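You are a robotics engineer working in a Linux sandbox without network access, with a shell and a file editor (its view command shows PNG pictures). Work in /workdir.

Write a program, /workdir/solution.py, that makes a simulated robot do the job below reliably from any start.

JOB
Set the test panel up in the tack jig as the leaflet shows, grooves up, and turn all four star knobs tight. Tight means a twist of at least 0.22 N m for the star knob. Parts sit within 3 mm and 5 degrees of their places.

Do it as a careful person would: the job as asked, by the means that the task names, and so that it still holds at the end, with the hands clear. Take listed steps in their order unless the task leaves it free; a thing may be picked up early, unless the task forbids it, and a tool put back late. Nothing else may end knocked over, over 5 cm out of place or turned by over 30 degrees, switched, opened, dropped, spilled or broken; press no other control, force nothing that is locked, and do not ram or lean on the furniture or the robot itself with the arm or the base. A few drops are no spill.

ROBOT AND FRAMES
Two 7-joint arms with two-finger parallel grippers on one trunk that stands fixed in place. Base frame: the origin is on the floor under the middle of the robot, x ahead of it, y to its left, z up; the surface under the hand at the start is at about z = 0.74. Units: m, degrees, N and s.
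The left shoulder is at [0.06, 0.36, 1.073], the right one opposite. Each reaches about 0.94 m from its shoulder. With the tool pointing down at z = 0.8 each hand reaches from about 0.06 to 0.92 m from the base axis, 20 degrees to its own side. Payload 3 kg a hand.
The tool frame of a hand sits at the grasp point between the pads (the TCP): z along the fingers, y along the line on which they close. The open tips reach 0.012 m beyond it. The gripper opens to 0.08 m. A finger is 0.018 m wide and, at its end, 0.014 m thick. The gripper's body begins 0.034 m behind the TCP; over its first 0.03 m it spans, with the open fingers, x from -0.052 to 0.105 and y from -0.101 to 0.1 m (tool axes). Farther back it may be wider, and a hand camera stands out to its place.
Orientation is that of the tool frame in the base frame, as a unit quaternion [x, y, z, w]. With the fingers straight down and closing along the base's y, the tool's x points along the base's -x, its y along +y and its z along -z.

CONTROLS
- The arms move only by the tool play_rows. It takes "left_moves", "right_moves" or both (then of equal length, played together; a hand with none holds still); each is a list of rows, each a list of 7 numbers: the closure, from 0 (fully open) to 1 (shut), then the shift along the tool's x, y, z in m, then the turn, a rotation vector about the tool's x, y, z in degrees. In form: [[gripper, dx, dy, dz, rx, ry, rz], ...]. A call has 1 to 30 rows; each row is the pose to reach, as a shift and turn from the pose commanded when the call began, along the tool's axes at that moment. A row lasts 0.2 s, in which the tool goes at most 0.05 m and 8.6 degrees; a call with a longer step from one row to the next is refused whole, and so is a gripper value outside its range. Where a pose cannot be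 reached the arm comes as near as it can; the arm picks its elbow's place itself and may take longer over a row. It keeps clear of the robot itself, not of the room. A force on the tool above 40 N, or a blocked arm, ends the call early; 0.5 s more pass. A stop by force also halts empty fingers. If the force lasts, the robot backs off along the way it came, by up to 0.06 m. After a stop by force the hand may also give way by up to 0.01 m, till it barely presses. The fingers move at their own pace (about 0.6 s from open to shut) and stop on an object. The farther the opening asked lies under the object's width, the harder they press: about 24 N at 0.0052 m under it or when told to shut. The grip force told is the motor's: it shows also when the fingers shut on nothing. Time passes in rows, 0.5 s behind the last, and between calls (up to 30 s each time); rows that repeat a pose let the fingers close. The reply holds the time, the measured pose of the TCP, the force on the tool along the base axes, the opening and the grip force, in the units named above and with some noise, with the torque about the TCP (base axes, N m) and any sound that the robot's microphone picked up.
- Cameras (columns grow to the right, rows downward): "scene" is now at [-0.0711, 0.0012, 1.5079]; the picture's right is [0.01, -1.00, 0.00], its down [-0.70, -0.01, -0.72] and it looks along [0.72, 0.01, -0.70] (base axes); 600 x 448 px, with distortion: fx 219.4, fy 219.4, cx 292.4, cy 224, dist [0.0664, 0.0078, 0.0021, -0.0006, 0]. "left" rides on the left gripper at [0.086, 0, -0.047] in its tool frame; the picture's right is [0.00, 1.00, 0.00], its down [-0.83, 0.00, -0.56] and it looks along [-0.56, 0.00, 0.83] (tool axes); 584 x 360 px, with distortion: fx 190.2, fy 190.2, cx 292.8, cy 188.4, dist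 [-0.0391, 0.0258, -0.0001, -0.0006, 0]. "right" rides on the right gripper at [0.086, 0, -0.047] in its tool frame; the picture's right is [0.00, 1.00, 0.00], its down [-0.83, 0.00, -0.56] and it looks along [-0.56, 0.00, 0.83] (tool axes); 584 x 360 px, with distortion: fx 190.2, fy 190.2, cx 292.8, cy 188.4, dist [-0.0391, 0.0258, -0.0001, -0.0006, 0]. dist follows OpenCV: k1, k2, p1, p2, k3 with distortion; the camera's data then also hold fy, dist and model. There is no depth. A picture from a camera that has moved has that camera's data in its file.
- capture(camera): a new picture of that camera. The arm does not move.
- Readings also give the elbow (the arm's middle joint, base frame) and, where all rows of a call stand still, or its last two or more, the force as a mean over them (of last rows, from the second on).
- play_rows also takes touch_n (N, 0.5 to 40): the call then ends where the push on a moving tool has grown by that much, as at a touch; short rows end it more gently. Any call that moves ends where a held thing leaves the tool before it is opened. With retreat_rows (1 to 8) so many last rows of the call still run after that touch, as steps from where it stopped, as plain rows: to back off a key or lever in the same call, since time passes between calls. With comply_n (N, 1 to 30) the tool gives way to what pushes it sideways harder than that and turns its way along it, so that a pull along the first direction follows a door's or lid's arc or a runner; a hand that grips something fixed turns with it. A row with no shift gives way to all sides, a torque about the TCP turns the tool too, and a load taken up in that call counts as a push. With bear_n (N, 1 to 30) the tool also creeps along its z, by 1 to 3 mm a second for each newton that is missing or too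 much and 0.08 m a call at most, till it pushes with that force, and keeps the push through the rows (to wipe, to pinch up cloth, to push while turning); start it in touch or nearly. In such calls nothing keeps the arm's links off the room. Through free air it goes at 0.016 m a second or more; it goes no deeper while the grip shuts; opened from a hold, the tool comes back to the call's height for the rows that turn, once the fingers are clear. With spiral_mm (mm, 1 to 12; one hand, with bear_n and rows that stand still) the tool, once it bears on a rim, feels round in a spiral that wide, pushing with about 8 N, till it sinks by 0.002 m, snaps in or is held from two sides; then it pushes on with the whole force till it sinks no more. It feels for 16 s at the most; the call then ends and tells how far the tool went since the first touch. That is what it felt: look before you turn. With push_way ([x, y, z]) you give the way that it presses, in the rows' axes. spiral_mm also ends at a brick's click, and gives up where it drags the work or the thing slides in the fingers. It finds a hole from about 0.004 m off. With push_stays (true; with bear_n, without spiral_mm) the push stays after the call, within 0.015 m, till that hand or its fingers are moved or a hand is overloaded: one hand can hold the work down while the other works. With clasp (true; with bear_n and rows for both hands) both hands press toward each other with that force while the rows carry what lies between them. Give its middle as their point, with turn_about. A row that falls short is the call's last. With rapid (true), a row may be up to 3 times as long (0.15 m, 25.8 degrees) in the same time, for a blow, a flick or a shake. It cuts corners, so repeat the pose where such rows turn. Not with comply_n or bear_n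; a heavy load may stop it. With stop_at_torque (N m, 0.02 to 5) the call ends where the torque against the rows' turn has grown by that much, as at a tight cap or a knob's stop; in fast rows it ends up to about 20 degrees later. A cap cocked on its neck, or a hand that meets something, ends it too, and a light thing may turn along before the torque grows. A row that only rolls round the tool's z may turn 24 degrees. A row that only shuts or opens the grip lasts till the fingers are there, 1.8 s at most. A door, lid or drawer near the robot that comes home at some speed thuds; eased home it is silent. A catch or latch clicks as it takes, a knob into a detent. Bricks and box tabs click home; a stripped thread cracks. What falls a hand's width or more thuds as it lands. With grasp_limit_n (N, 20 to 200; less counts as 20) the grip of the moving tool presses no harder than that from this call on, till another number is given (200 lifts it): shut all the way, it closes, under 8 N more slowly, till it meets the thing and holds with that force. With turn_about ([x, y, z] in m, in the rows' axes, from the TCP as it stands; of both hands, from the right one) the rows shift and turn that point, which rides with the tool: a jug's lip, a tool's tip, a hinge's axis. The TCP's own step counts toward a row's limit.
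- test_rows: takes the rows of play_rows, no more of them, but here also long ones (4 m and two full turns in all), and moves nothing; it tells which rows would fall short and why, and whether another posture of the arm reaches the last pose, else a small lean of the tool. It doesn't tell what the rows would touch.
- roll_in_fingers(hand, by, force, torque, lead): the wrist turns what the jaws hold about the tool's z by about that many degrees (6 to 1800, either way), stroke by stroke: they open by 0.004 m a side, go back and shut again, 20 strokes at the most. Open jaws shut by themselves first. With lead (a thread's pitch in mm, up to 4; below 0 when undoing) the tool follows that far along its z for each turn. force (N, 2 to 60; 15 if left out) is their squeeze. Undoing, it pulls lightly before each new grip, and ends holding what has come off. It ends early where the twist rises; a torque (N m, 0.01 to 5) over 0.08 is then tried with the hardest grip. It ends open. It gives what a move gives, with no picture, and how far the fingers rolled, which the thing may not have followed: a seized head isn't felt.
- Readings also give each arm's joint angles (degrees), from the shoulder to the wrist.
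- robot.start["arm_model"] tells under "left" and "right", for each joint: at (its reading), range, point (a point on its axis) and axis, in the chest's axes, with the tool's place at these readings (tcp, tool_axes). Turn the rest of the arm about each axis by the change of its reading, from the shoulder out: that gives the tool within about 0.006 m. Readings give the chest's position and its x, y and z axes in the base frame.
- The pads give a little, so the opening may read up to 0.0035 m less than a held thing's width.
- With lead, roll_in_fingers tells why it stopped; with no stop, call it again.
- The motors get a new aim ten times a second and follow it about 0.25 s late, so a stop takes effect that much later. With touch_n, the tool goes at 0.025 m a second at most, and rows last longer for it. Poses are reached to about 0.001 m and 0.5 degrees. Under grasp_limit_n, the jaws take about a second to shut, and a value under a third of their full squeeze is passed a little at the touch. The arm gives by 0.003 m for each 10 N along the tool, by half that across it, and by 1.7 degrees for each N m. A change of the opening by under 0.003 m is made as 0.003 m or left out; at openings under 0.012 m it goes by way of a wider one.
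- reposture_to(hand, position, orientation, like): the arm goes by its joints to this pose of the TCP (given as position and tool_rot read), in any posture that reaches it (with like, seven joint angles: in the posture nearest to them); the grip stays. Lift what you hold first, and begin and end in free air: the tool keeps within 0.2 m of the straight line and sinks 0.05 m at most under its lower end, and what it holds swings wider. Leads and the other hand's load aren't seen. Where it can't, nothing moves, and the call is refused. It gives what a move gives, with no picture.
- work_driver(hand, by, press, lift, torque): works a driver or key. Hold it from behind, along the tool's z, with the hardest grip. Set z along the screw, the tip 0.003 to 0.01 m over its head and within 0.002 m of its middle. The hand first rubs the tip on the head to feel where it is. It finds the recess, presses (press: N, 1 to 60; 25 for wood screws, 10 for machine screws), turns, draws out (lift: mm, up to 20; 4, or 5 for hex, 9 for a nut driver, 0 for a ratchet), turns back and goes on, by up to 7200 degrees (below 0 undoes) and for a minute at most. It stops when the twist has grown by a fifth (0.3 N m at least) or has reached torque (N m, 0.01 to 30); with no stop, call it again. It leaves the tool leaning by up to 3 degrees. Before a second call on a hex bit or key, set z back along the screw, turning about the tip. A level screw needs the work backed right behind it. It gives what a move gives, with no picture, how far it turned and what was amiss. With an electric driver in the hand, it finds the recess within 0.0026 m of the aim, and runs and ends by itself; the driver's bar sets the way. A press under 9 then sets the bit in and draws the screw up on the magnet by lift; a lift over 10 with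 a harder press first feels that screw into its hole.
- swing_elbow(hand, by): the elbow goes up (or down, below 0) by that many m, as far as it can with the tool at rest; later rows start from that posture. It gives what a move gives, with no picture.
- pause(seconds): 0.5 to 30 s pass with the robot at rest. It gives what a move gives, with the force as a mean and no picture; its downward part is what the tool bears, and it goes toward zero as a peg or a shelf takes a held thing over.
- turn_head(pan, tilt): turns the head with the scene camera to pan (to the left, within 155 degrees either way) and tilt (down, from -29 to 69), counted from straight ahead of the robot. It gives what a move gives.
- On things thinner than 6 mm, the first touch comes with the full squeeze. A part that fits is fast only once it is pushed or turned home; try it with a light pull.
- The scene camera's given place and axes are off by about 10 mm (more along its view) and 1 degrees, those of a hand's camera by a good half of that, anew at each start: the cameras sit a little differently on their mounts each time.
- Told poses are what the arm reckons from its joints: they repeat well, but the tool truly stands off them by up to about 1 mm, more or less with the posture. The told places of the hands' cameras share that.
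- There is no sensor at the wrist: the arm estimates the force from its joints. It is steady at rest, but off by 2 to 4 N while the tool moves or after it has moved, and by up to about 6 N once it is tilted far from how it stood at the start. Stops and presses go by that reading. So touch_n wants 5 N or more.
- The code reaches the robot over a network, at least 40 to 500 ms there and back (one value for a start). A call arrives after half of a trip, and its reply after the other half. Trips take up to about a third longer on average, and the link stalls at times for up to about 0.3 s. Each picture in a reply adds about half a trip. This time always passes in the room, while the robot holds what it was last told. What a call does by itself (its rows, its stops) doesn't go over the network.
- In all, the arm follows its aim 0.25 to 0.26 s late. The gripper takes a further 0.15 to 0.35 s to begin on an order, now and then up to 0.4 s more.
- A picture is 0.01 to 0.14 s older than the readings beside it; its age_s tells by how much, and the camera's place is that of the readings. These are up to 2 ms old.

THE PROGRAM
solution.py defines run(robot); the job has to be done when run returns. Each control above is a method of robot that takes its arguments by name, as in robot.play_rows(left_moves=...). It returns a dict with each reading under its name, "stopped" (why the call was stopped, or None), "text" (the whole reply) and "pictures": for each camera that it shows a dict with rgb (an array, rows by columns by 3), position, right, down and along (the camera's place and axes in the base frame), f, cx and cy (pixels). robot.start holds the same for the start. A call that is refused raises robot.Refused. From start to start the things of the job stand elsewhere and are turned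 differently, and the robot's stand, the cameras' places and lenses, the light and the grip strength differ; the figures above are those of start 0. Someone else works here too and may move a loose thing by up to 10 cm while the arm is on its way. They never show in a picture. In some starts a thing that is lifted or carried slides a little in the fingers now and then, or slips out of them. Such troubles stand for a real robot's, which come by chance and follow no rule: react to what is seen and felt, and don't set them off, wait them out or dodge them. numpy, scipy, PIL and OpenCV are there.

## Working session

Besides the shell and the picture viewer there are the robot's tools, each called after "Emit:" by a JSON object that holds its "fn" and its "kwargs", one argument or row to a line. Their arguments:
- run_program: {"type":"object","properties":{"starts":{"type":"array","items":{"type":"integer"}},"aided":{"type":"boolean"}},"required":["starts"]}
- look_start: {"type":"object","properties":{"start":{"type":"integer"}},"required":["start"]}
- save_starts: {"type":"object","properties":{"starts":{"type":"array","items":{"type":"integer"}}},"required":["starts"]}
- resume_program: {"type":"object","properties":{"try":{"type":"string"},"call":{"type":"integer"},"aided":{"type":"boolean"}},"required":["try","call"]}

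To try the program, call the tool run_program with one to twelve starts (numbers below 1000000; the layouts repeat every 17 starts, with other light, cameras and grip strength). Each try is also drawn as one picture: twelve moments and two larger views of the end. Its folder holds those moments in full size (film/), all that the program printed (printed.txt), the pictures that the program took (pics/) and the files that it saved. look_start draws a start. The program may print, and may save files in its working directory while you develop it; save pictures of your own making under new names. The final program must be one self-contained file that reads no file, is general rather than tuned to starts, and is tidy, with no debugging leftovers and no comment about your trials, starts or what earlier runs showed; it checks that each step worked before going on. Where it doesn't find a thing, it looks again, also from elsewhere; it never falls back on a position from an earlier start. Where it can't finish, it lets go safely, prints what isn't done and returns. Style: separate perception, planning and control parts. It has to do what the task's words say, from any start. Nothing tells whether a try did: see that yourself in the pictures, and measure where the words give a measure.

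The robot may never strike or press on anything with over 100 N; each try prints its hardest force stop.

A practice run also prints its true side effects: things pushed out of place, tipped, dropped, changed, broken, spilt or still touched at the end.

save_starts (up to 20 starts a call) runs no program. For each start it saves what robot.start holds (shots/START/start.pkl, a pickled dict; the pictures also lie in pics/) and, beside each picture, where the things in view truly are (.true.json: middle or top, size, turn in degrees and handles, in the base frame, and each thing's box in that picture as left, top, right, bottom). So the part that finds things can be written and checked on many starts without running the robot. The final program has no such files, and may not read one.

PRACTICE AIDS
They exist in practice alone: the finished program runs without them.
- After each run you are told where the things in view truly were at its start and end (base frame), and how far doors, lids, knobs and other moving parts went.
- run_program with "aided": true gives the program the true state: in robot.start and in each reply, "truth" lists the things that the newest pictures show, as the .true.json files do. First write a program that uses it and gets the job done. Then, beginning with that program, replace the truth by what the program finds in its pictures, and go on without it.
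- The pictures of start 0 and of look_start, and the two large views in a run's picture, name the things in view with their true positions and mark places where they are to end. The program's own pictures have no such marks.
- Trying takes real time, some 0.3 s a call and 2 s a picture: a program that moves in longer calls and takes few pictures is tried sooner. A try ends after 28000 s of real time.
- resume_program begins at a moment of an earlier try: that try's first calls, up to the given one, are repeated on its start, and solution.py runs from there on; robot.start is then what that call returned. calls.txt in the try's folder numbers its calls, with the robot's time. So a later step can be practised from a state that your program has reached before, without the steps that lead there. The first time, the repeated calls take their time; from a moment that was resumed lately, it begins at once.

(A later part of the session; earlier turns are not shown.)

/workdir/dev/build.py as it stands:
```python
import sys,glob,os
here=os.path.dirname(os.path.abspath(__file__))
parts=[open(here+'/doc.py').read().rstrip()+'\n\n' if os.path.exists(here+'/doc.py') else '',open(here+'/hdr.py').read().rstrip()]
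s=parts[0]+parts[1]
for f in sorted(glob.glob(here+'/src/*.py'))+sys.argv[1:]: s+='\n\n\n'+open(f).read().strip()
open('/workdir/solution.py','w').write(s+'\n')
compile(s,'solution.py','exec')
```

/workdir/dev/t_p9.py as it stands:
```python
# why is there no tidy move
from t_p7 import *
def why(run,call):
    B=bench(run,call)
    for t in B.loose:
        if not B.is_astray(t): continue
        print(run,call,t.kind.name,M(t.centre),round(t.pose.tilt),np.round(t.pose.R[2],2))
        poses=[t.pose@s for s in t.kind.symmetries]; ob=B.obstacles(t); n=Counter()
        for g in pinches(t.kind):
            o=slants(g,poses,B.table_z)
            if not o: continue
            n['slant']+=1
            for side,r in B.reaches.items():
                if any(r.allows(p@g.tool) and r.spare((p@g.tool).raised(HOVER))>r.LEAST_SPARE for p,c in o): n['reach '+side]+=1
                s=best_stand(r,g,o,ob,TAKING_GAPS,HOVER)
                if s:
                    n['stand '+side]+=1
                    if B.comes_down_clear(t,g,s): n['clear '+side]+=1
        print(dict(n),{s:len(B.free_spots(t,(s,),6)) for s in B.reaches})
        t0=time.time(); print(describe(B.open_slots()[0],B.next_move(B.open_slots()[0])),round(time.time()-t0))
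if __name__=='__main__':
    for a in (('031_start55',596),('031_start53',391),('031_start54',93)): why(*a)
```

```bash
cd /workdir/dev; ls; cat x_dev.py | head -120; cat t_p10.py
```

```text
base.py
build.py
cal.pkl
cal0.py
doc.py
exp.txt
final.py
fitjig.py
geo.py
hdr.py
jig0.pkl
ld.py
lib.py
mont.py
nq.sh
nv.sh
odd.sh
old
rl.py
src
t_bk.py
t_bk2.py
t_c1.py
t_c2.py
t_cal.py
t_cal2.py
t_cal3.py
t_cal4.py
t_col.py
t_d0.py
t_d1.py
t_d2.py
t_dbg.py
t_drop.py
t_f1.py
t_f2.py
t_f3.py
t_find.py
t_free.py
t_g1.py
t_g2.py
t_g3.py
t_g4.py
t_h0.py
t_h1.py
t_h2.py
t_h3.py
t_h4.py
t_h5.py
t_h6.py
t_h7.py
t_h8.py
t_id.py
t_ins.py
t_k1.py
t_k2.py
t_k3.py
t_kn.py
t_kn2.py
t_leaf.py
t_low.py
t_m.py
t_map.py
t_mask.py
t_mc.py
t_mc2.py
t_p10.py
t_p2.py
t_p3.py
t_p4.py
t_p5.py
t_p6.py
t_p7.py
t_p8.py
t_p9.py
t_perch.py
t_pin.py
t_plan.py
t_r1.py
t_r2.py
t_r3.py
t_r4.py
t_roll.py
t_s1.py
t_short.py
t_sit.py
t_slot.py
t_st.py
t_tmp.py
t_tr.py
t_v.py
tidy1.py
tv.sh
wrap.py
x_collect.py
x_dev.py
x_exp.py
x_stress.py
# ---- development harness
import pickle,time,traceback,os
KINDS={k.name:k for k in (BACKING,TAB,MIDDLE,SILL,PIN,CLAMP,KNOB,RACK,JIG)}
LOG=[]; VIEWS=[]; LINES=[]; CALLS=[0]; TRUTH=[None]
def plain(x):
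    if isinstance(x,Pose): return ('Pose',x.p.copy(),x.R.copy())
    if isinstance(x,Kind): return ('Kind',x.name)
    if isinstance(x,Model): return ('Model',[k.name for k in KINDS.values() if k.model is x][0])
    if isinstance(x,Thing): return ('Thing',x.kind.name,plain(x.pose),x.score,x.sure)
    if isinstance(x,View): return ('View',x.number)
    if isinstance(x,(list,tuple)): return [plain(y) for y in x]
    if isinstance(x,dict): return {(k.name if hasattr(k,'name') else k):plain(v) for k,v in x.items()}
    if isinstance(x,(int,float,str,np.ndarray,np.generic,type(None))): return x
    return None
def rich(x):
    if isinstance(x,tuple):
        if x[0]=='Pose': return Pose(x[1],x[2])
        if x[0]=='Kind': return KINDS[x[1]]
        if x[0]=='Thing': return Thing(KINDS[x[1]],rich(x[2]),*x[3:])
    if isinstance(x,list): return [rich(y) for y in x]
    if isinstance(x,dict): return {k:rich(v) for k,v in x.items()}
    return x
def note(*a):
    LINES.append(f'[{CALLS[0]}] '+' '.join(str(x) for x in a)); open('notes.txt','a').write(LINES[-1]+'\n')
HELD=[None]
def note_held(h): HELD[0]=h
def M(v): return np.round(np.asarray(v)*1000,1).tolist()
def D(pose): return f"{M(pose.p)} {np.round(Rotation.from_matrix(pose.R).as_rotvec(degrees=True),1).tolist()}"
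_init=View.__init__
def _view_init(self,picture,camera=None,opening=0.08):
    _init(self,picture,camera,opening); self.number=len(VIEWS); VIEWS.append((dict(picture),camera,opening,CALLS[0]))
View.__init__=_view_init
_binit=Bench.__init__
def _bench_init(self,r,j,o): _binit(self,r,j,o); self.outline=o
Bench.__init__=_bench_init
_read=Arm.read
def _arm_read(self,reply): self.force=np.array(reply[self.side+'_force'],float); _read(self,reply)
Arm.read=_arm_read
DEPTH=[0]
def traced(f):
    def g(*a,**k):
        args=plain(a); DEPTH[0]+=1
        try: r=f(*a,**k)
        finally: DEPTH[0]-=1
        if not DEPTH[0]: LOG.append((f.__name__,CALLS[0],args,plain(k),plain(r),TRUTH[0]))
        return r
    return g
for _n in ('fit_upright','find_held','fit_jig','find_parts','calibrate','refit','identify','end_shows','best_fit'):
    if _n in globals(): globals()[_n]=traced(globals()[_n])
class Spy:
    def __init__(s,r): s.r=r; s.start=r.start; s.Refused=r.Refused
    def __getattr__(s,n):
        def call(**k):
            CALLS[0]+=1; rep=getattr(s.r,n)(**k)
            if rep.get('truth'): TRUTH[0]=rep['truth']
            if n=='test_rows': open('trace.txt','a').write(f'[{CALLS[0]}] test {rep.get("text")}\n')
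            elif n!='capture':
                sd='left' if 'left_moves' in k or k.get('hand')=='left' else 'right'
                o={a:b for a,b in k.items() if 'moves' not in a}
                snd=[l for l in rep.get('text','').split('\n') if 'ound' in l or 'heard' in l]
                open('trace.txt','a').write(f"[{CALLS[0]}] t={rep['time_s']} {n} {sd} n={len(k.get(sd+'_moves',[]))} {o} p={M(rep[sd+'_position'])} F={rep[sd+'_force']} T={rep[sd+'_torque']} open={rep[sd+'_opening']} grip={rep[sd+'_grip_force']} j={[round(x) for x in rep[sd+'_joint angles']]} stop={rep.get('stopped')} {snd}\n")
            if 'time_s' in rep: CLOCK[0]=rep['time_s']
            return rep
        return call
def truth_near(kind,pose):
    best=None
    for t in TRUTH[0] or []:
        if t['name']==kind.name:
            d=np.array(t['centre'])-pose(kind.middle)
            if best is None or np.linalg.norm(d)<np.linalg.norm(best[0]): best=(d,t)
    return f"true {M(best[0])} yaw {wrap(best[1]['yaw']+90-pose.yaw,min(kind.period,180)):.1f} tilt {best[1]['tilt']}" if best else ''
def snapshot(J):
    B=J.scout.bench; C=J.crew
    d=plain(dict(cams={s:(a.camera.told,a.camera.error,a.camera.table_tone) for s,a in C.arms.items()},jig_for=J.scout.jig_for,jig=B.jig.pose,loose=B.loose,missing=B.missing,
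        fitted=[(B.slots.index(s),t) for s,t in B.fitted.items()],busy=list(C.busy),outline=B.outline,easy={s:list(a.easy_posture) for s,a in C.arms.items()},failed={s:a.reach.failed for s,a in C.arms.items()}))
    d['start']={k:C.arms['left'].robot.start[k] for k in('chest position','arm_model')}
    SNAPS[CALLS[0]]=d; pickle.dump(SNAPS,open('snaps.pkl','wb'))
SNAPS={}; CLOCK=[0]
def restore(robot,path,call):
    d=pickle.load(open(path,'rb'))[call]; CALLS[0]=call
    robot.start={**d.pop('start'),**robot.start}
    d=rich(d); J=Job(robot); C=J.crew
    for s,a in C.arms.items():
        a.camera=HandCamera(d['cams'][s][0]); a.camera.error,a.camera.table_tone=d['cams'][s][1:]; a.easy_posture=d['easy'][s]; a.reach.failed=d['failed'][s]
    J.scout.jig_for=d['jig_for']; C.busy=set(d['busy']); B=C.bench=J.scout.bench=Bench({s:a.reach for s,a in C.arms.items()},d['jig'],d['outline']); B.loose=d['loose']; B.missing=d['missing']
    for i,t in d['fitted']: B.fitted[B.slots[i]]=t
    return J
def lean_of(T): return round(np.degrees(np.arcsin(np.clip(T.R[2,0],-1,1))))
def describe(J,slot,m):
    snapshot(J); t=f't={CLOCK[0]:.0f}'
    if m is None: return f'NO MOVE {slot} {t}'
    if isinstance(m,Drag): return f'DRAG {m.thing.kind.name} {M(m.thing.pose.p)} {M(m.shifts[-1])} lean {lean_of(m.press.tool)} {t}'
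    if m.slot: return f'FIT {slot} {m.side} {m.cost:.1f} {M(m.grip.tool.p)} lean {lean_of(m.grip.tool)} {t}'
    return f'MOVE {m.thing.kind.name} {m.side} {m.cost:.1f} {M(m.thing.centre)} tilt {m.take.part.tilt:.0f}>{m.leave.part.tilt:.0f} lean {lean_of(m.take.tool)}>{lean_of(m.leave.tool)} w {M(m.grip.width)} to {M(m.leave.part.p)} {t}'
def dump():
    cams={id(c):(plain(c.told),c.error,c.table_tone) for p,c,o,n in VIEWS if c}
    pickle.dump((LOG,[(p,cams.get(id(c)),o,n) for p,c,o,n in VIEWS]),open('log.pkl','wb'))
_do=Job.do
def _job_do(self):
    try: _do(self)
    except Setback: raise
    except Exception: note(traceback.format_exc()); raise
Job.do=_job_do
def harness(body):
    def run(robot):
        try: body(Spy(robot))
        except Exception: note(traceback.format_exc()); print(traceback.format_exc().strip().split("\n")[-1])
        dump()
    return run

_run=run
run=harness(_run)
from t_p9 import *
for a in sys.argv[1:]:
    r,c=a.split(':'); why(r,int(c))
```

```bash
cd /workdir/dev; python final.py | tail -1; cp /workdir/solution.py old/final_040.py; cp -r src old/src_040; md5sum /workdir/solution.py
```

```text
2837 lines; longest 120 over 130: 0
40d6c90f260dc71cd15cec214ce913a0  /workdir/solution.py
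```

Emit:
{"fn": "run_program", "kwargs": {
  "starts": [96,97,98,99,100,101,102,103,104,105,106,107],
  "aided": false
}}

```text
start 96: the program ran to its end; ended at 2393 s after 772 calls; force stops 0; side effects: none; picture: runs/040_start96/film.png
truly, at the start (base frame, m): stop pin middle [0.775, -0.152, 0.77], turned -104.0 degrees; stop pin middle [0.763, -0.202, 0.77], turned -104.0 degrees; stop pin middle [0.75, -0.253, 0.77], turned -104.0 degrees; stop pin middle [0.738, -0.303, 0.77], turned -104.0 degrees; backing bar middle [0.56, 0.29, 0.747], turned -92.0 degrees; sill plank middle [0.902, 0.379, 0.759], turned -109.0 degrees; clamp bar middle [0.839, -0.238, 0.746], turned -92.0 degrees; backing bar middle [0.608, 0.382, 0.747], turned -96.0 degrees; sill plank middle [0.69, 0.371, 0.759], turned 89.0 degrees; clamp bar middle [0.91, -0.214, 0.746], turned -93.0 degrees; middle plank middle [0.779, 0.324, 0.751], turned -82.0 degrees; run-off tab middle [0.573, -0.167, 0.758], turned -73.0 degrees; run-off tab middle [0.587, -0.221, 0.758], turned -81.0 degrees; run-off tab middle [0.588, -0.31, 0.758], turned -75.0 degrees; run-off tab middle [0.637, -0.414, 0.758], turned -104.0 degrees; star knob middle [0.637, -0.16, 0.753], turned -16.0 degrees
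truly, at the end (base frame, m): stop pin middle [0.671, 0.0, 0.768], turned -37.0 degrees; stop pin middle [0.84, 0.1, 0.768], turned -136.0 degrees; stop pin middle [0.671, 0.1, 0.768], turned 19.0 degrees; stop pin middle [0.839, 0.0, 0.768], turned 14.0 degrees; sill plank middle [0.802, 0.05, 0.794], turned -90.0 degrees; clamp bar middle [0.817, 0.049, 0.819], turned 90.0 degrees; sill plank middle [0.707, 0.05, 0.794], turned 89.0 degrees; clamp bar middle [0.693, 0.05, 0.819], turned 90.0 degrees; middle plank middle [0.755, 0.05, 0.786], turned -90.0 degrees; run-off tab middle [0.777, 0.146, 0.778], turned -90.0 degrees; run-off tab middle [0.733, 0.146, 0.778], turned 90.0 degrees; run-off tab middle [0.777, -0.046, 0.778], turned 90.0 degrees; run-off tab middle [0.733, -0.046, 0.778], turned -90.0 degrees; star knob middle [0.694, 0.15, 0.838], turned -78.0 degrees; star knob middle [0.816, 0.15, 0.838], turned -23.0 degrees; star knob middle [0.694, -0.05, 0.838], turned 0.0 degrees
Setback: the backing bar slipped out of the fingers
Setback: the sill plank slipped out of the fingers
Setback: the stop pin slipped out of the fingers
The panel is set up and all four knobs are tight.

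start 97: the program ran to its end; ended at 2418 s after 817 calls; force stops 1, the hardest at 40 N; side effects: none; picture: runs/040_start97/film.png
truly, at the start (base frame, m): stop pin middle [0.78, -0.159, 0.77], turned -91.0 degrees; stop pin middle [0.778, -0.211, 0.77], turned -91.0 degrees; stop pin middle [0.777, -0.263, 0.77], turned -91.0 degrees; stop pin middle [0.776, -0.315, 0.77], turned -91.0 degrees; backing bar middle [0.574, 0.252, 0.747], turned -94.0 degrees; sill plank middle [0.897, 0.347, 0.759], turned -91.0 degrees; clamp bar middle [0.843, -0.241, 0.746], turned -90.0 degrees; backing bar middle [0.64, 0.348, 0.747], turned -91.0 degrees; sill plank middle [0.714, 0.289, 0.759], turned 95.0 degrees; clamp bar middle [0.91, -0.205, 0.746], turned -83.0 degrees; middle plank middle [0.81, 0.316, 0.751], turned -82.0 degrees; run-off tab middle [0.578, -0.062, 0.758], turned -72.0 degrees; run-off tab middle [0.583, -0.165, 0.758], turned -112.0 degrees; run-off tab middle [0.598, -0.248, 0.758], turned -88.0 degrees; run-off tab middle [0.623, -0.355, 0.758], turned -79.0 degrees; star knob middle [0.681, -0.135, 0.753], turned 21.0 degrees
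truly, at the end (base frame, m): stop pin middle [0.671, 0.0, 0.768], turned 21.0 degrees; stop pin middle [0.67, 0.1, 0.768], turned 35.0 degrees; stop pin middle [0.84, 0.0, 0.768], turned 31.0 degrees; sill plank middle [0.801, 0.05, 0.794], turned -90.0 degrees; clamp bar middle [0.817, 0.049, 0.819], turned -90.0 degrees; sill plank middle [0.707, 0.051, 0.794], turned 90.0 degrees; clamp bar middle [0.91, -0.205, 0.746], turned -83.0 degrees; middle plank middle [0.754, 0.051, 0.786], turned -90.0 degrees; run-off tab middle [0.777, 0.146, 0.778], turned -90.0 degrees; run-off tab middle [0.733, 0.146, 0.778], turned -90.0 degrees; run-off tab middle [0.733, -0.045, 0.778], turned -90.0 degrees; run-off tab middle [0.777, -0.046, 0.778], turned 91.0 degrees; star knob middle [0.681, -0.135, 0.753], turned 21.0 degrees; star knob middle [0.707, -0.197, 0.753], turned -7.0 degrees; star knob middle [0.682, -0.28, 0.753], turned -2.0 degrees; star knob middle [0.753, -0.395, 0.753], turned 14.0 degrees
Setback: the run-off tab slipped out of the fingers
Setback: the middle plank slipped out of the fingers
Setback: the clamp bar has shifted in the fingers
Not found: sill plank
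Not found: sill plank
Not found: sill plank
Not found: sill plank
Giving up: the far sill plank couldn't be fitted
Not done: the far sill plank isn't fitted; the near clamp bar isn't fitted; the far left star knob isn't fitted; the near left star knob isn't fitted; the far right star knob isn't fitted; the near right star knob isn't fitted; the far left star knob isn't tight; the near left star knob isn't tight; the far right star knob isn't tight; the near right star knob isn't tight

start 98: the program ran to its end; ended at 2218 s after 711 calls; force stops 0; side effects: none; picture: runs/040_start98/film.png
truly, at the start (base frame, m): stop pin middle [0.762, -0.15, 0.77], turned -84.0 degrees; stop pin middle [0.768, -0.202, 0.77], turned -84.0 degrees; stop pin middle [0.774, -0.254, 0.77], turned -84.0 degrees; stop pin middle [0.779, -0.305, 0.77], turned -84.0 degrees; backing bar middle [0.576, 0.34, 0.747], turned -80.0 degrees; sill plank middle [0.91, 0.35, 0.759], turned -76.0 degrees; clamp bar middle [0.839, -0.258, 0.746], turned -90.0 degrees; backing bar middle [0.632, 0.362, 0.747], turned -83.0 degrees; sill plank middle [0.714, 0.371, 0.759], turned 92.0 degrees; clamp bar middle [0.91, -0.289, 0.746], turned -98.0 degrees; middle plank middle [0.802, 0.318, 0.751], turned -87.0 degrees; run-off tab middle [0.594, -0.106, 0.758], turned -115.0 degrees; run-off tab middle [0.589, -0.21, 0.758], turned -66.0 degrees; run-off tab middle [0.563, -0.307, 0.758], turned -81.0 degrees; run-off tab middle [0.62, -0.413, 0.758], turned -63.0 degrees; star knob middle [0.607, -0.037, 0.753], turned 2.0 degrees
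truly, at the end (base frame, m): stop pin middle [0.839, 0.1, 0.768], turned -101.0 degrees; stop pin middle [0.84, 0.0, 0.768], turned 11.0 degrees; stop pin middle [0.67, 0.0, 0.768], turned 56.0 degrees; stop pin middle [0.671, 0.1, 0.768], turned 39.0 degrees; sill plank middle [0.803, 0.051, 0.794], turned -90.0 degrees; clamp bar middle [0.816, 0.05, 0.819], turned 90.0 degrees; sill plank middle [0.706, 0.05, 0.794], turned 89.0 degrees; clamp bar middle [0.693, 0.05, 0.819], turned -90.0 degrees; middle plank middle [0.756, 0.051, 0.786], turned -90.0 degrees; run-off tab middle [0.777, 0.146, 0.778], turned 90.0 degrees; run-off tab middle [0.733, 0.146, 0.778], turned 90.0 degrees; run-off tab middle [0.733, -0.045, 0.778], turned -90.0 degrees; run-off tab middle [0.777, -0.045, 0.778], turned 90.0 degrees; star knob middle [0.816, 0.15, 0.838], turned -147.0 degrees; star knob middle [0.694, 0.15, 0.838], turned -85.0 degrees; star knob middle [0.694, -0.05, 0.838], turned 0.0 degrees
Setback: the backing bar isn't between the pads as it should be
The panel is set up and all four knobs are tight.

start 99: the program ran to its end; ended at 2067 s after 637 calls; force stops 0; side effects: none; picture: runs/040_start99/film.png
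truly, at the start (base frame, m): stop pin middle [0.777, -0.182, 0.77], turned -94.0 degrees; stop pin middle [0.774, -0.233, 0.77], turned -94.0 degrees; stop pin middle [0.771, -0.285, 0.77], turned -94.0 degrees; stop pin middle [0.767, -0.337, 0.77], turned -94.0 degrees; backing bar middle [0.562, 0.25, 0.747], turned -91.0 degrees; sill plank middle [0.877, 0.336, 0.759], turned -103.0 degrees; clamp bar middle [0.838, -0.254, 0.746], turned -87.0 degrees; backing bar middle [0.638, 0.323, 0.747], turned -98.0 degrees; sill plank middle [0.702, 0.322, 0.759], turned 90.0 degrees; clamp bar middle [0.928, -0.217, 0.746], turned -81.0 degrees; middle plank middle [0.779, 0.346, 0.751], turned -92.0 degrees; run-off tab middle [0.614, -0.168, 0.758], turned -98.0 degrees; run-off tab middle [0.594, -0.241, 0.758], turned -93.0 degrees; run-off tab middle [0.615, -0.301, 0.758], turned -92.0 degrees; run-off tab middle [0.575, -0.373, 0.758], turned -89.0 degrees; star knob middle [0.592, -0.036, 0.753], turned -6.0 degrees
truly, at the end (base frame, m): stop pin middle [0.839, 0.1, 0.768], turned -117.0 degrees; stop pin middle [0.671, 0.1, 0.768], turned 29.0 degrees; stop pin middle [0.671, 0.0, 0.768], turned 33.0 degrees; stop pin middle [0.839, 0.0, 0.768], turned 27.0 degrees; sill plank middle [0.803, 0.05, 0.794], turned -90.0 degrees; clamp bar middle [0.816, 0.051, 0.819], turned 90.0 degrees; sill plank middle [0.706, 0.05, 0.794], turned 90.0 degrees; clamp bar middle [0.693, 0.05, 0.819], turned -90.0 degrees; middle plank middle [0.755, 0.05, 0.786], turned -90.0 degrees; run-off tab middle [0.777, 0.146, 0.778], turned -90.0 degrees; run-off tab middle [0.733, 0.146, 0.778], turned 90.0 degrees; run-off tab middle [0.733, -0.046, 0.778], turned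 -90.0 degrees; run-off tab middle [0.777, -0.046, 0.778], turned 90.0 degrees; star knob middle [0.816, 0.15, 0.838], turned -130.0 degrees; star knob middle [0.816, -0.05, 0.838], turned -60.0 degrees; star knob middle [0.694, -0.05, 0.838], turned 0.0 degrees
Setback: the middle plank slipped out of the fingers
The panel is set up and all four knobs are tight.

start 100: the program ran to its end; ended at 2096 s after 670 calls; force stops 0; side effects: none; picture: runs/040_start100/film.png
truly, at the start (base frame, m): stop pin middle [0.761, -0.138, 0.77], turned -97.0 degrees; stop pin middle [0.755, -0.19, 0.77], turned -97.0 degrees; stop pin middle [0.749, -0.241, 0.77], turned -97.0 degrees; stop pin middle [0.743, -0.293, 0.77], turned -97.0 degrees; backing bar middle [0.576, 0.225, 0.747], turned -88.0 degrees; sill plank middle [0.914, 0.375, 0.759], turned -111.0 degrees; clamp bar middle [0.833, -0.249, 0.746], turned -90.0 degrees; backing bar middle [0.636, 0.304, 0.747], turned -96.0 degrees; sill plank middle [0.697, 0.334, 0.759], turned 90.0 degrees; clamp bar middle [0.9, -0.287, 0.746], turned -79.0 degrees; middle plank middle [0.792, 0.352, 0.751], turned -77.0 degrees; run-off tab middle [0.606, -0.06, 0.758], turned -77.0 degrees; run-off tab middle [0.577, -0.184, 0.758], turned -89.0 degrees; run-off tab middle [0.607, -0.265, 0.758], turned -94.0 degrees; run-off tab middle [0.588, -0.334, 0.758], turned -113.0 degrees; star knob middle [0.584, -0.128, 0.753], turned -17.0 degrees
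truly, at the end (base frame, m): stop pin middle [0.84, 0.1, 0.768], turned -79.0 degrees; stop pin middle [0.839, 0.0, 0.768], turned 12.0 degrees; stop pin middle [0.67, 0.0, 0.768], turned 30.0 degrees; stop pin middle [0.671, 0.1, 0.768], turned 31.0 degrees; sill plank middle [0.802, 0.051, 0.794], turned -91.0 degrees; clamp bar middle [0.817, 0.05, 0.819], turned -90.0 degrees; sill plank middle [0.707, 0.05, 0.794], turned 89.0 degrees; clamp bar middle [0.693, 0.05, 0.819], turned -90.0 degrees; middle plank middle [0.754, 0.051, 0.786], turned -90.0 degrees; run-off tab middle [0.777, 0.146, 0.778], turned 90.0 degrees; run-off tab middle [0.733, 0.146, 0.778], turned 90.0 degrees; run-off tab middle [0.777, -0.045, 0.778], turned 90.0 degrees; run-off tab middle [0.733, -0.045, 0.778], turned -90.0 degrees; star knob middle [0.816, 0.15, 0.838], turned -76.0 degrees; star knob middle [0.694, 0.15, 0.838], turned -82.0 degrees; star knob middle [0.694, -0.05, 0.838], turned 0.0 degrees
The panel is set up and all four knobs are tight.

start 101: the program ran to its end; ended at 2229 s after 610 calls; force stops 0; side effects: none; picture: runs/040_start101/film.png
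truly, at the start (base frame, m): stop pin middle [0.746, -0.162, 0.77], turned -83.0 degrees; stop pin middle [0.752, -0.213, 0.77], turned -83.0 degrees; stop pin middle [0.759, -0.265, 0.77], turned -83.0 degrees; stop pin middle [0.765, -0.316, 0.77], turned -83.0 degrees; backing bar middle [0.586, 0.291, 0.747], turned -90.0 degrees; sill plank middle [0.907, 0.369, 0.759], turned -74.0 degrees; clamp bar middle [0.837, -0.276, 0.746], turned -87.0 degrees; backing bar middle [0.627, 0.303, 0.747], turned -92.0 degrees; sill plank middle [0.698, 0.293, 0.759], turned 84.0 degrees; clamp bar middle [0.906, -0.226, 0.746], turned -84.0 degrees; middle plank middle [0.797, 0.347, 0.751], turned -98.0 degrees; run-off tab middle [0.566, -0.101, 0.758], turned -91.0 degrees; run-off tab middle [0.605, -0.158, 0.758], turned -127.0 degrees; run-off tab middle [0.567, -0.242, 0.758], turned -95.0 degrees; run-off tab middle [0.614, -0.355, 0.758], turned -112.0 degrees; star knob middle [0.668, -0.166, 0.753], turned -5.0 degrees
truly, at the end (base frame, m): stop pin middle [0.839, 0.1, 0.768], turned -52.0 degrees; stop pin middle [0.839, 0.0, 0.768], turned 31.0 degrees; stop pin middle [0.671, 0.1, 0.768], turned 40.0 degrees; stop pin middle [0.67, 0.0, 0.768], turned 40.0 degrees; sill plank middle [0.802, 0.049, 0.794], turned -90.0 degrees; clamp bar middle [0.816, 0.05, 0.819], turned -90.0 degrees; sill plank middle [0.708, 0.049, 0.794], turned 90.0 degrees; clamp bar middle [0.694, 0.05, 0.819], turned -90.0 degrees; middle plank middle [0.755, 0.049, 0.786], turned -90.0 degrees; run-off tab middle [0.777, 0.146, 0.778], turned 90.0 degrees; run-off tab middle [0.733, -0.046, 0.778], turned 90.0 degrees; run-off tab middle [0.733, 0.145, 0.778], turned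 90.0 degrees; run-off tab middle [0.777, -0.046, 0.778], turned 90.0 degrees; star knob middle [0.816, 0.15, 0.838], turned -77.0 degrees; star knob middle [0.693, 0.15, 0.838], turned -67.0 degrees; star knob middle [0.693, -0.05, 0.838], turned 0.0 degrees
The panel is set up and all four knobs are tight.

start 102: the program ran to its end; ended at 2216 s after 714 calls; force stops 1, the hardest at 40 N; side effects: none; picture: runs/040_start102/film.png
truly, at the start (base frame, m): stop pin middle [0.743, -0.17, 0.77], turned -82.0 degrees; stop pin middle [0.75, -0.221, 0.77], turned -82.0 degrees; stop pin middle [0.758, -0.273, 0.77], turned -82.0 degrees; stop pin middle [0.765, -0.324, 0.77], turned -82.0 degrees; backing bar middle [0.571, 0.332, 0.747], turned -81.0 degrees; sill plank middle [0.893, 0.319, 0.759], turned -104.0 degrees; clamp bar middle [0.82, -0.27, 0.746], turned -93.0 degrees; backing bar middle [0.618, 0.307, 0.747], turned -91.0 degrees; sill plank middle [0.677, 0.298, 0.759], turned 96.0 degrees; clamp bar middle [0.927, -0.268, 0.746], turned -84.0 degrees; middle plank middle [0.797, 0.366, 0.751], turned -94.0 degrees; run-off tab middle [0.591, -0.084, 0.758], turned -72.0 degrees; run-off tab middle [0.563, -0.179, 0.758], turned -92.0 degrees; run-off tab middle [0.587, -0.27, 0.758], turned -86.0 degrees; run-off tab middle [0.621, -0.331, 0.758], turned -94.0 degrees; star knob middle [0.642, -0.153, 0.753], turned -8.0 degrees
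truly, at the end (base frame, m): stop pin middle [0.84, 0.1, 0.768], turned -47.0 degrees; stop pin middle [0.671, 0.0, 0.768], turned 43.0 degrees; stop pin middle [0.671, 0.1, 0.768], turned 44.0 degrees; stop pin middle [0.839, 0.0, 0.768], turned 38.0 degrees; sill plank middle [0.802, 0.05, 0.794], turned -91.0 degrees; clamp bar middle [0.816, 0.05, 0.819], turned -90.0 degrees; sill plank middle [0.707, 0.051, 0.794], turned 90.0 degrees; clamp bar middle [0.694, 0.05, 0.819], turned -90.0 degrees; middle plank middle [0.755, 0.051, 0.786], turned -90.0 degrees; run-off tab middle [0.777, 0.146, 0.778], turned -90.0 degrees; run-off tab middle [0.733, 0.146, 0.778], turned -90.0 degrees; run-off tab middle [0.777, -0.046, 0.778], turned 90.0 degrees; run-off tab middle [0.733, -0.046, 0.778], turned -90.0 degrees; star knob middle [0.816, 0.15, 0.838], turned -140.0 degrees; star knob middle [0.816, -0.05, 0.838], turned -60.0 degrees; star knob middle [0.694, -0.05, 0.838], turned -1.0 degrees
Setback: the backing bar slipped out of the fingers
Setback: the star knob came off its stud
The panel is set up and all four knobs are tight.

start 103: the program ran to its end; ended at 1940 s after 658 calls; force stops 0; side effects: none; picture: runs/040_start103/film.png
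truly, at the start (base frame, m): stop pin middle [0.735, -0.222, 0.77], turned -81.0 degrees; stop pin middle [0.744, -0.273, 0.77], turned -81.0 degrees; stop pin middle [0.752, -0.324, 0.77], turned -81.0 degrees; stop pin middle [0.76, -0.376, 0.77], turned -81.0 degrees; backing bar middle [0.585, 0.33, 0.747], turned -96.0 degrees; sill plank middle [0.907, 0.375, 0.759], turned -103.0 degrees; clamp bar middle [0.832, -0.289, 0.746], turned -92.0 degrees; backing bar middle [0.633, 0.34, 0.747], turned -90.0 degrees; sill plank middle [0.691, 0.313, 0.759], turned 95.0 degrees; clamp bar middle [0.901, -0.299, 0.746], turned -80.0 degrees; middle plank middle [0.768, 0.3, 0.751], turned -88.0 degrees; run-off tab middle [0.605, -0.125, 0.758], turned -100.0 degrees; run-off tab middle [0.573, -0.201, 0.758], turned -106.0 degrees; run-off tab middle [0.623, -0.238, 0.758], turned -77.0 degrees; run-off tab middle [0.595, -0.362, 0.758], turned -97.0 degrees; star knob middle [0.572, -0.071, 0.753], turned 9.0 degrees
truly, at the end (base frame, m): stop pin middle [0.839, 0.1, 0.768], turned -101.0 degrees; stop pin middle [0.671, 0.1, 0.768], turned 43.0 degrees; stop pin middle [0.839, 0.0, 0.768], turned 41.0 degrees; stop pin middle [0.671, 0.0, 0.768], turned 48.0 degrees; sill plank middle [0.802, 0.051, 0.794], turned -90.0 degrees; clamp bar middle [0.816, 0.05, 0.819], turned 90.0 degrees; sill plank middle [0.707, 0.049, 0.794], turned 90.0 degrees; clamp bar middle [0.694, 0.049, 0.819], turned -90.0 degrees; middle plank middle [0.755, 0.05, 0.786], turned 90.0 degrees; run-off tab middle [0.777, 0.146, 0.778], turned 90.0 degrees; run-off tab middle [0.733, 0.146, 0.778], turned 90.0 degrees; run-off tab middle [0.777, -0.046, 0.778], turned 90.0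 degrees; run-off tab middle [0.733, -0.046, 0.778], turned -90.0 degrees; star knob middle [0.816, 0.15, 0.838], turned 11.0 degrees; star knob middle [0.693, 0.15, 0.838], turned -67.0 degrees; star knob middle [0.816, -0.05, 0.838], turned -33.0 degrees
The panel is set up and all four knobs are tight.

start 104: the program ran to its end; ended at 2243 s after 755 calls; force stops 1, the hardest at 40 N; side effects: none; picture: runs/040_start104/film.png
truly, at the start (base frame, m): stop pin middle [0.765, -0.187, 0.77], turned -85.0 degrees; stop pin middle [0.77, -0.239, 0.77], turned -85.0 degrees; stop pin middle [0.774, -0.291, 0.77], turned -85.0 degrees; stop pin middle [0.778, -0.343, 0.77], turned -85.0 degrees; backing bar middle [0.583, 0.382, 0.747], turned -85.0 degrees; sill plank middle [0.931, 0.276, 0.759], turned -90.0 degrees; clamp bar middle [0.833, -0.241, 0.746], turned -91.0 degrees; backing bar middle [0.636, 0.269, 0.747], turned -100.0 degrees; sill plank middle [0.712, 0.32, 0.759], turned 92.0 degrees; clamp bar middle [0.881, -0.284, 0.746], turned -92.0 degrees; middle plank middle [0.82, 0.334, 0.751], turned -114.0 degrees; run-off tab middle [0.594, -0.13, 0.758], turned -102.0 degrees; run-off tab middle [0.575, -0.226, 0.758], turned -82.0 degrees; run-off tab middle [0.605, -0.298, 0.758], turned -101.0 degrees; run-off tab middle [0.735, -0.427, 0.758], turned -99.0 degrees; star knob middle [0.593, -0.054, 0.753], turned -26.0 degrees
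truly, at the end (base frame, m): stop pin middle [0.84, 0.1, 0.768], turned -109.0 degrees; stop pin middle [0.671, 0.1, 0.768], turned 40.0 degrees; stop pin middle [0.839, 0.0, 0.768], turned 35.0 degrees; stop pin middle [0.671, 0.0, 0.768], turned 39.0 degrees; sill plank middle [0.803, 0.049, 0.794], turned -90.0 degrees; clamp bar middle [0.816, 0.051, 0.819], turned 90.0 degrees; sill plank middle [0.708, 0.05, 0.794], turned 89.0 degrees; clamp bar middle [0.693, 0.049, 0.819], turned 90.0 degrees; middle plank middle [0.756, 0.05, 0.786], turned -90.0 degrees; run-off tab middle [0.777, 0.146, 0.778], turned 90.0 degrees; run-off tab middle [0.733, 0.146, 0.778], turned 89.0 degrees; run-off tab middle [0.733, -0.045, 0.778], turned 90.0 degrees; run-off tab middle [0.777, -0.046, 0.778], turned 89.0 degrees; star knob middle [0.816, 0.15, 0.838], turned -125.0 degrees; star knob middle [0.694, 0.15, 0.838], turned -84.0 degrees; star knob middle [0.816, -0.05, 0.838], turned -60.0 degrees
Setback: the grip missed the run-off tab
Setback: the sill plank slipped out of the fingers
The panel is set up and all four knobs are tight.

start 105: the program ran to its end; ended at 2081 s after 669 calls; force stops 0; side effects: none; picture: runs/040_start105/film.png
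truly, at the start (base frame, m): stop pin middle [0.766, -0.166, 0.77], turned -98.0 degrees; stop pin middle [0.758, -0.217, 0.77], turned -98.0 degrees; stop pin middle [0.75, -0.268, 0.77], turned -98.0 degrees; stop pin middle [0.743, -0.32, 0.77], turned -98.0 degrees; backing bar middle [0.578, 0.382, 0.747], turned -91.0 degrees; sill plank middle [0.908, 0.366, 0.759], turned -71.0 degrees; clamp bar middle [0.837, -0.245, 0.746], turned -85.0 degrees; backing bar middle [0.626, 0.324, 0.747], turned -90.0 degrees; sill plank middle [0.684, 0.289, 0.759], turned 92.0 degrees; clamp bar middle [0.906, -0.254, 0.746], turned -81.0 degrees; middle plank middle [0.787, 0.326, 0.751], turned -94.0 degrees; run-off tab middle [0.606, -0.169, 0.758], turned -94.0 degrees; run-off tab middle [0.617, -0.237, 0.758], turned -105.0 degrees; run-off tab middle [0.605, -0.308, 0.758], turned -66.0 degrees; run-off tab middle [0.713, -0.413, 0.758], turned -66.0 degrees; star knob middle [0.661, -0.158, 0.753], turned 6.0 degrees
truly, at the end (base frame, m): stop pin middle [0.839, 0.1, 0.768], turned 166.0 degrees; stop pin middle [0.671, 0.0, 0.768], turned 27.0 degrees; stop pin middle [0.67, 0.1, 0.768], turned 34.0 degrees; stop pin middle [0.84, 0.0, 0.768], turned 27.0 degrees; sill plank middle [0.803, 0.049, 0.794], turned -90.0 degrees; clamp bar middle [0.816, 0.051, 0.819], turned -90.0 degrees; sill plank middle [0.708, 0.05, 0.794], turned 90.0 degrees; clamp bar middle [0.694, 0.05, 0.819], turned -90.0 degrees; middle plank middle [0.755, 0.05, 0.786], turned -90.0 degrees; run-off tab middle [0.777, 0.146, 0.778], turned -90.0 degrees; run-off tab middle [0.733, 0.146, 0.778], turned 90.0 degrees; run-off tab middle [0.733, -0.046, 0.778], turned -90.0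 degrees; run-off tab middle [0.777, -0.046, 0.778], turned 90.0 degrees; star knob middle [0.816, 0.15, 0.838], turned -68.0 degrees; star knob middle [0.816, -0.05, 0.838], turned -60.0 degrees; star knob middle [0.693, -0.05, 0.838], turned -20.0 degrees
Setback: the stop pin slipped out of the fingers
Setback: the star knob slipped out of the fingers
The panel is set up and all four knobs are tight.

start 106: the program ran to its end; ended at 2448 s after 752 calls; force stops 0; side effects: none; picture: runs/040_start106/film.png
truly, at the start (base frame, m): stop pin middle [0.746, -0.221, 0.77], turned -79.0 degrees; stop pin middle [0.756, -0.272, 0.77], turned -79.0 degrees; stop pin middle [0.766, -0.323, 0.77], turned -79.0 degrees; stop pin middle [0.776, -0.374, 0.77], turned -79.0 degrees; backing bar middle [0.588, 0.227, 0.747], turned -81.0 degrees; sill plank middle [0.91, 0.359, 0.759], turned -65.0 degrees; clamp bar middle [0.833, -0.274, 0.746], turned -87.0 degrees; backing bar middle [0.639, 0.363, 0.747], turned -91.0 degrees; sill plank middle [0.702, 0.331, 0.759], turned 99.0 degrees; clamp bar middle [0.884, -0.275, 0.746], turned -89.0 degrees; middle plank middle [0.789, 0.38, 0.751], turned -87.0 degrees; run-off tab middle [0.577, -0.099, 0.758], turned -124.0 degrees; run-off tab middle [0.569, -0.157, 0.758], turned -99.0 degrees; run-off tab middle [0.578, -0.222, 0.758], turned -78.0 degrees; run-off tab middle [0.583, -0.33, 0.758], turned -68.0 degrees; star knob middle [0.69, -0.138, 0.753], turned -16.0 degrees
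truly, at the end (base frame, m): stop pin middle [0.84, 0.1, 0.768], turned -96.0 degrees; stop pin middle [0.671, 0.1, 0.768], turned 46.0 degrees; stop pin middle [0.84, 0.0, 0.768], turned 49.0 degrees; stop pin middle [0.671, 0.0, 0.768], turned 50.0 degrees; sill plank middle [0.802, 0.05, 0.794], turned -90.0 degrees; clamp bar middle [0.816, 0.05, 0.819], turned -90.0 degrees; sill plank middle [0.708, 0.049, 0.794], turned 90.0 degrees; clamp bar middle [0.694, 0.049, 0.819], turned 90.0 degrees; middle plank middle [0.755, 0.049, 0.786], turned -90.0 degrees; run-off tab middle [0.733, 0.145, 0.778], turned -90.0 degrees; run-off tab middle [0.733, -0.046, 0.778], turned -90.0 degrees; run-off tab middle [0.777, 0.145, 0.778], turned -90.0 degrees; run-off tab middle [0.777, -0.046, 0.778], turned 90.0 degrees; star knob middle [0.694, -0.05, 0.838], turned 120.0 degrees; star knob middle [0.816, 0.15, 0.838], turned 166.0 degrees; star knob middle [0.694, 0.15, 0.838], turned -27.0 degrees
Setback: the sill plank slipped out of the fingers
Setback: the star knob slipped out of the fingers
The panel is set up and all four knobs are tight.

start 107: the program ran to its end; ended at 2166 s after 726 calls; force stops 0; side effects: none; picture: runs/040_start107/film.png
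truly, at the start (base frame, m): stop pin middle [0.763, -0.164, 0.77], turned -97.0 degrees; stop pin middle [0.756, -0.216, 0.77], turned -97.0 degrees; stop pin middle [0.75, -0.267, 0.77], turned -97.0 degrees; stop pin middle [0.743, -0.319, 0.77], turned -97.0 degrees; backing bar middle [0.574, 0.374, 0.747], turned -80.0 degrees; sill plank middle [0.883, 0.335, 0.759], turned -81.0 degrees; clamp bar middle [0.841, -0.236, 0.746], turned -87.0 degrees; backing bar middle [0.64, 0.369, 0.747], turned -96.0 degrees; sill plank middle [0.703, 0.34, 0.759], turned 91.0 degrees; clamp bar middle [0.913, -0.196, 0.746], turned -101.0 degrees; middle plank middle [0.783, 0.291, 0.751], turned -97.0 degrees; run-off tab middle [0.614, -0.168, 0.758], turned -74.0 degrees; run-off tab middle [0.62, -0.233, 0.758], turned -101.0 degrees; run-off tab middle [0.622, -0.285, 0.758], turned -101.0 degrees; run-off tab middle [0.692, -0.424, 0.758], turned -60.0 degrees; star knob middle [0.595, -0.108, 0.753], turned 19.0 degrees
truly, at the end (base frame, m): stop pin middle [0.839, 0.1, 0.768], turned -132.0 degrees; stop pin middle [0.67, 0.1, 0.768], turned 26.0 degrees; stop pin middle [0.839, 0.0, 0.768], turned 23.0 degrees; stop pin middle [0.67, 0.0, 0.768], turned 28.0 degrees; sill plank middle [0.802, 0.049, 0.794], turned -90.0 degrees; clamp bar middle [0.816, 0.049, 0.819], turned 90.0 degrees; sill plank middle [0.707, 0.049, 0.794], turned 90.0 degrees; clamp bar middle [0.693, 0.049, 0.819], turned 90.0 degrees; middle plank middle [0.755, 0.049, 0.786], turned 90.0 degrees; run-off tab middle [0.777, 0.145, 0.778], turned -90.0 degrees; run-off tab middle [0.733, 0.145, 0.778], turned -89.0 degrees; run-off tab middle [0.733, -0.046, 0.778], turned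 -90.0 degrees; run-off tab middle [0.777, -0.046, 0.779], turned 90.0 degrees; star knob middle [0.816, 0.15, 0.838], turned -21.0 degrees; star knob middle [0.816, -0.05, 0.838], turned -28.0 degrees; star knob middle [0.694, -0.05, 0.838], turned 0.0 degrees
Setback: the grip missed the run-off tab
The panel is set up and all four knobs are tight.
```

View /workdir/runs/040_start97/film.png

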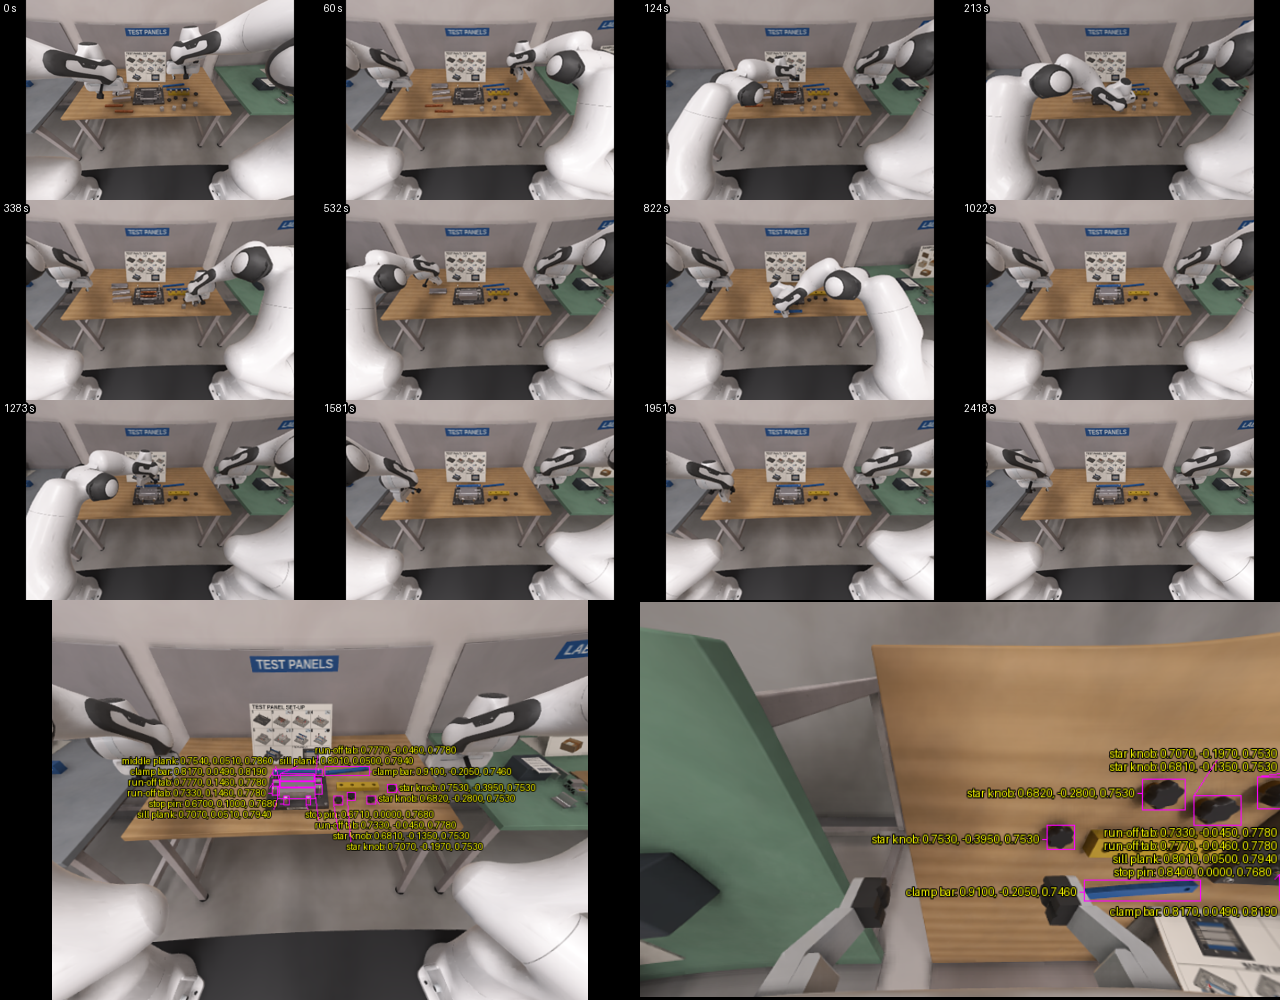

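```bash
cd /workdir/runs/040_start97; ls; ls pics | wc -l; cat printed.txt | head -30; wc -l calls.txt; grep -n -i "force" calls.txt | head; sed -n 1,5p calls.txt
```

```text
calls.txt
film
film.png
pics
printed.txt
solution.py
616
Setback: the run-off tab slipped out of the fingers
Setback: the middle plank slipped out of the fingers
Setback: the clamp bar has shifted in the fingers
Not found: sill plank
Not found: sill plank
Not found: sill plank
Not found: sill plank
Giving up: the far sill plank couldn't be fitted
Not done: the far sill plank isn't fitted; the near clamp bar isn't fitted; the far left star knob isn't fitted; the near left star knob isn't fitted; the far right star knob isn't fitted; the near right star knob isn't fitted; the far left star knob isn't tight; the near left star knob isn't tight; the far right star knob isn't tight; the near right star knob isn't tight
817 calls.txt
1 2.3 s play_rows
2 2.5 s capture
3 4.8 s play_rows
4 5.0 s capture
5 8.6 s play_rows
```

```bash
cd /workdir/runs/040_start97; ls pics | head -8; cat pics/$(ls pics | grep json | sed -n 10p); echo; awk '{t=$2; if (t-p>9) print $0, "  dt", t-p; p=t}' calls.txt | sed -n 1,80p
```

```text
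000_left.json
000_left.png
000_right.json
000_right.png
000_scene.json
000_scene.png
002_left.json
002_left.png
{"position": [0.781, 0.4418, 0.9856], "right": [1.0, -0.0004, -0.0009], "down": [0.0, -0.873, 0.4876], "along": [-0.001, -0.4876, -0.873], "f": 190.2, "cx": 292.8, "cy": 188.4, "fy": 190.2, "dist": [-0.0391, 0.0258, -0.0001, -0.0006, 0], "model": "radial", "age_s": 0.033}
35 81.3 s play_rows   dt 13.2
100 254.8 s play_rows   dt 11.8
178 449.4 s play_rows   dt 17.9
244 611.3 s play_rows   dt 9.1
372 927.4 s play_rows   dt 11.3
397 995.7 s play_rows   dt 11.8
405 1021.9 s play_rows   dt 11.1
414 1053.1 s play_rows   dt 12
424 1088.3 s play_rows   dt 13.2
434 1123.6 s play_rows   dt 13.6
444 1155.5 s play_rows   dt 9.5
452 1181.1 s play_rows   dt 10.5
460 1209.3 s play_rows   dt 13
470 1241.1 s play_rows   dt 10.4
478 1267.9 s play_rows   dt 11.7
487 1300.2 s play_rows   dt 11.6
495 1326.7 s play_rows   dt 11.3
503 1354.2 s play_rows   dt 10.9
511 1379.7 s play_rows   dt 10.4
519 1405.6 s play_rows   dt 9.6
527 1431.5 s play_rows   dt 10.7
536 1463.6 s play_rows   dt 12.7
546 1499.4 s play_rows   dt 13.7
556 1534.5 s play_rows   dt 13.3
566 1566.4 s play_rows   dt 9.6
574 1593.3 s play_rows   dt 11.7
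583 1623.1 s play_rows   dt 10.5
591 1650.3 s play_rows   dt 12
600 1680.5 s play_rows   dt 9.3
616 1732.5 s play_rows   dt 11.3
624 1757.4 s play_rows   dt 9.9
632 1784.2 s play_rows   dt 10.1
640 1810.3 s play_rows   dt 11
649 1841.9 s play_rows   dt 12.5
659 1877.5 s play_rows   dt 13.6
669 1913.5 s play_rows   dt 14.2
679 1945.7 s play_rows   dt 10
687 1973.2 s play_rows   dt 12.2
696 2003.2 s play_rows   dt 10.6
704 2031.4 s play_rows   dt 12.9
713 2064.1 s play_rows   dt 12
721 2090.8 s play_rows   dt 11.6
729 2119.3 s play_rows   dt 11.5
737 2145.4 s play_rows   dt 10.9
745 2171.2 s play_rows   dt 10
753 2197.6 s play_rows   dt 11.3
762 2229.5 s play_rows   dt 12.8
772 2264.2 s play_rows   dt 12.9
782 2300.1 s play_rows   dt 13.9
792 2332.9 s play_rows   dt 10.6
800 2360.3 s play_rows   dt 12.2
809 2390.2 s play_rows   dt 10.6
817 2417.9 s play_rows   dt 12.4
```

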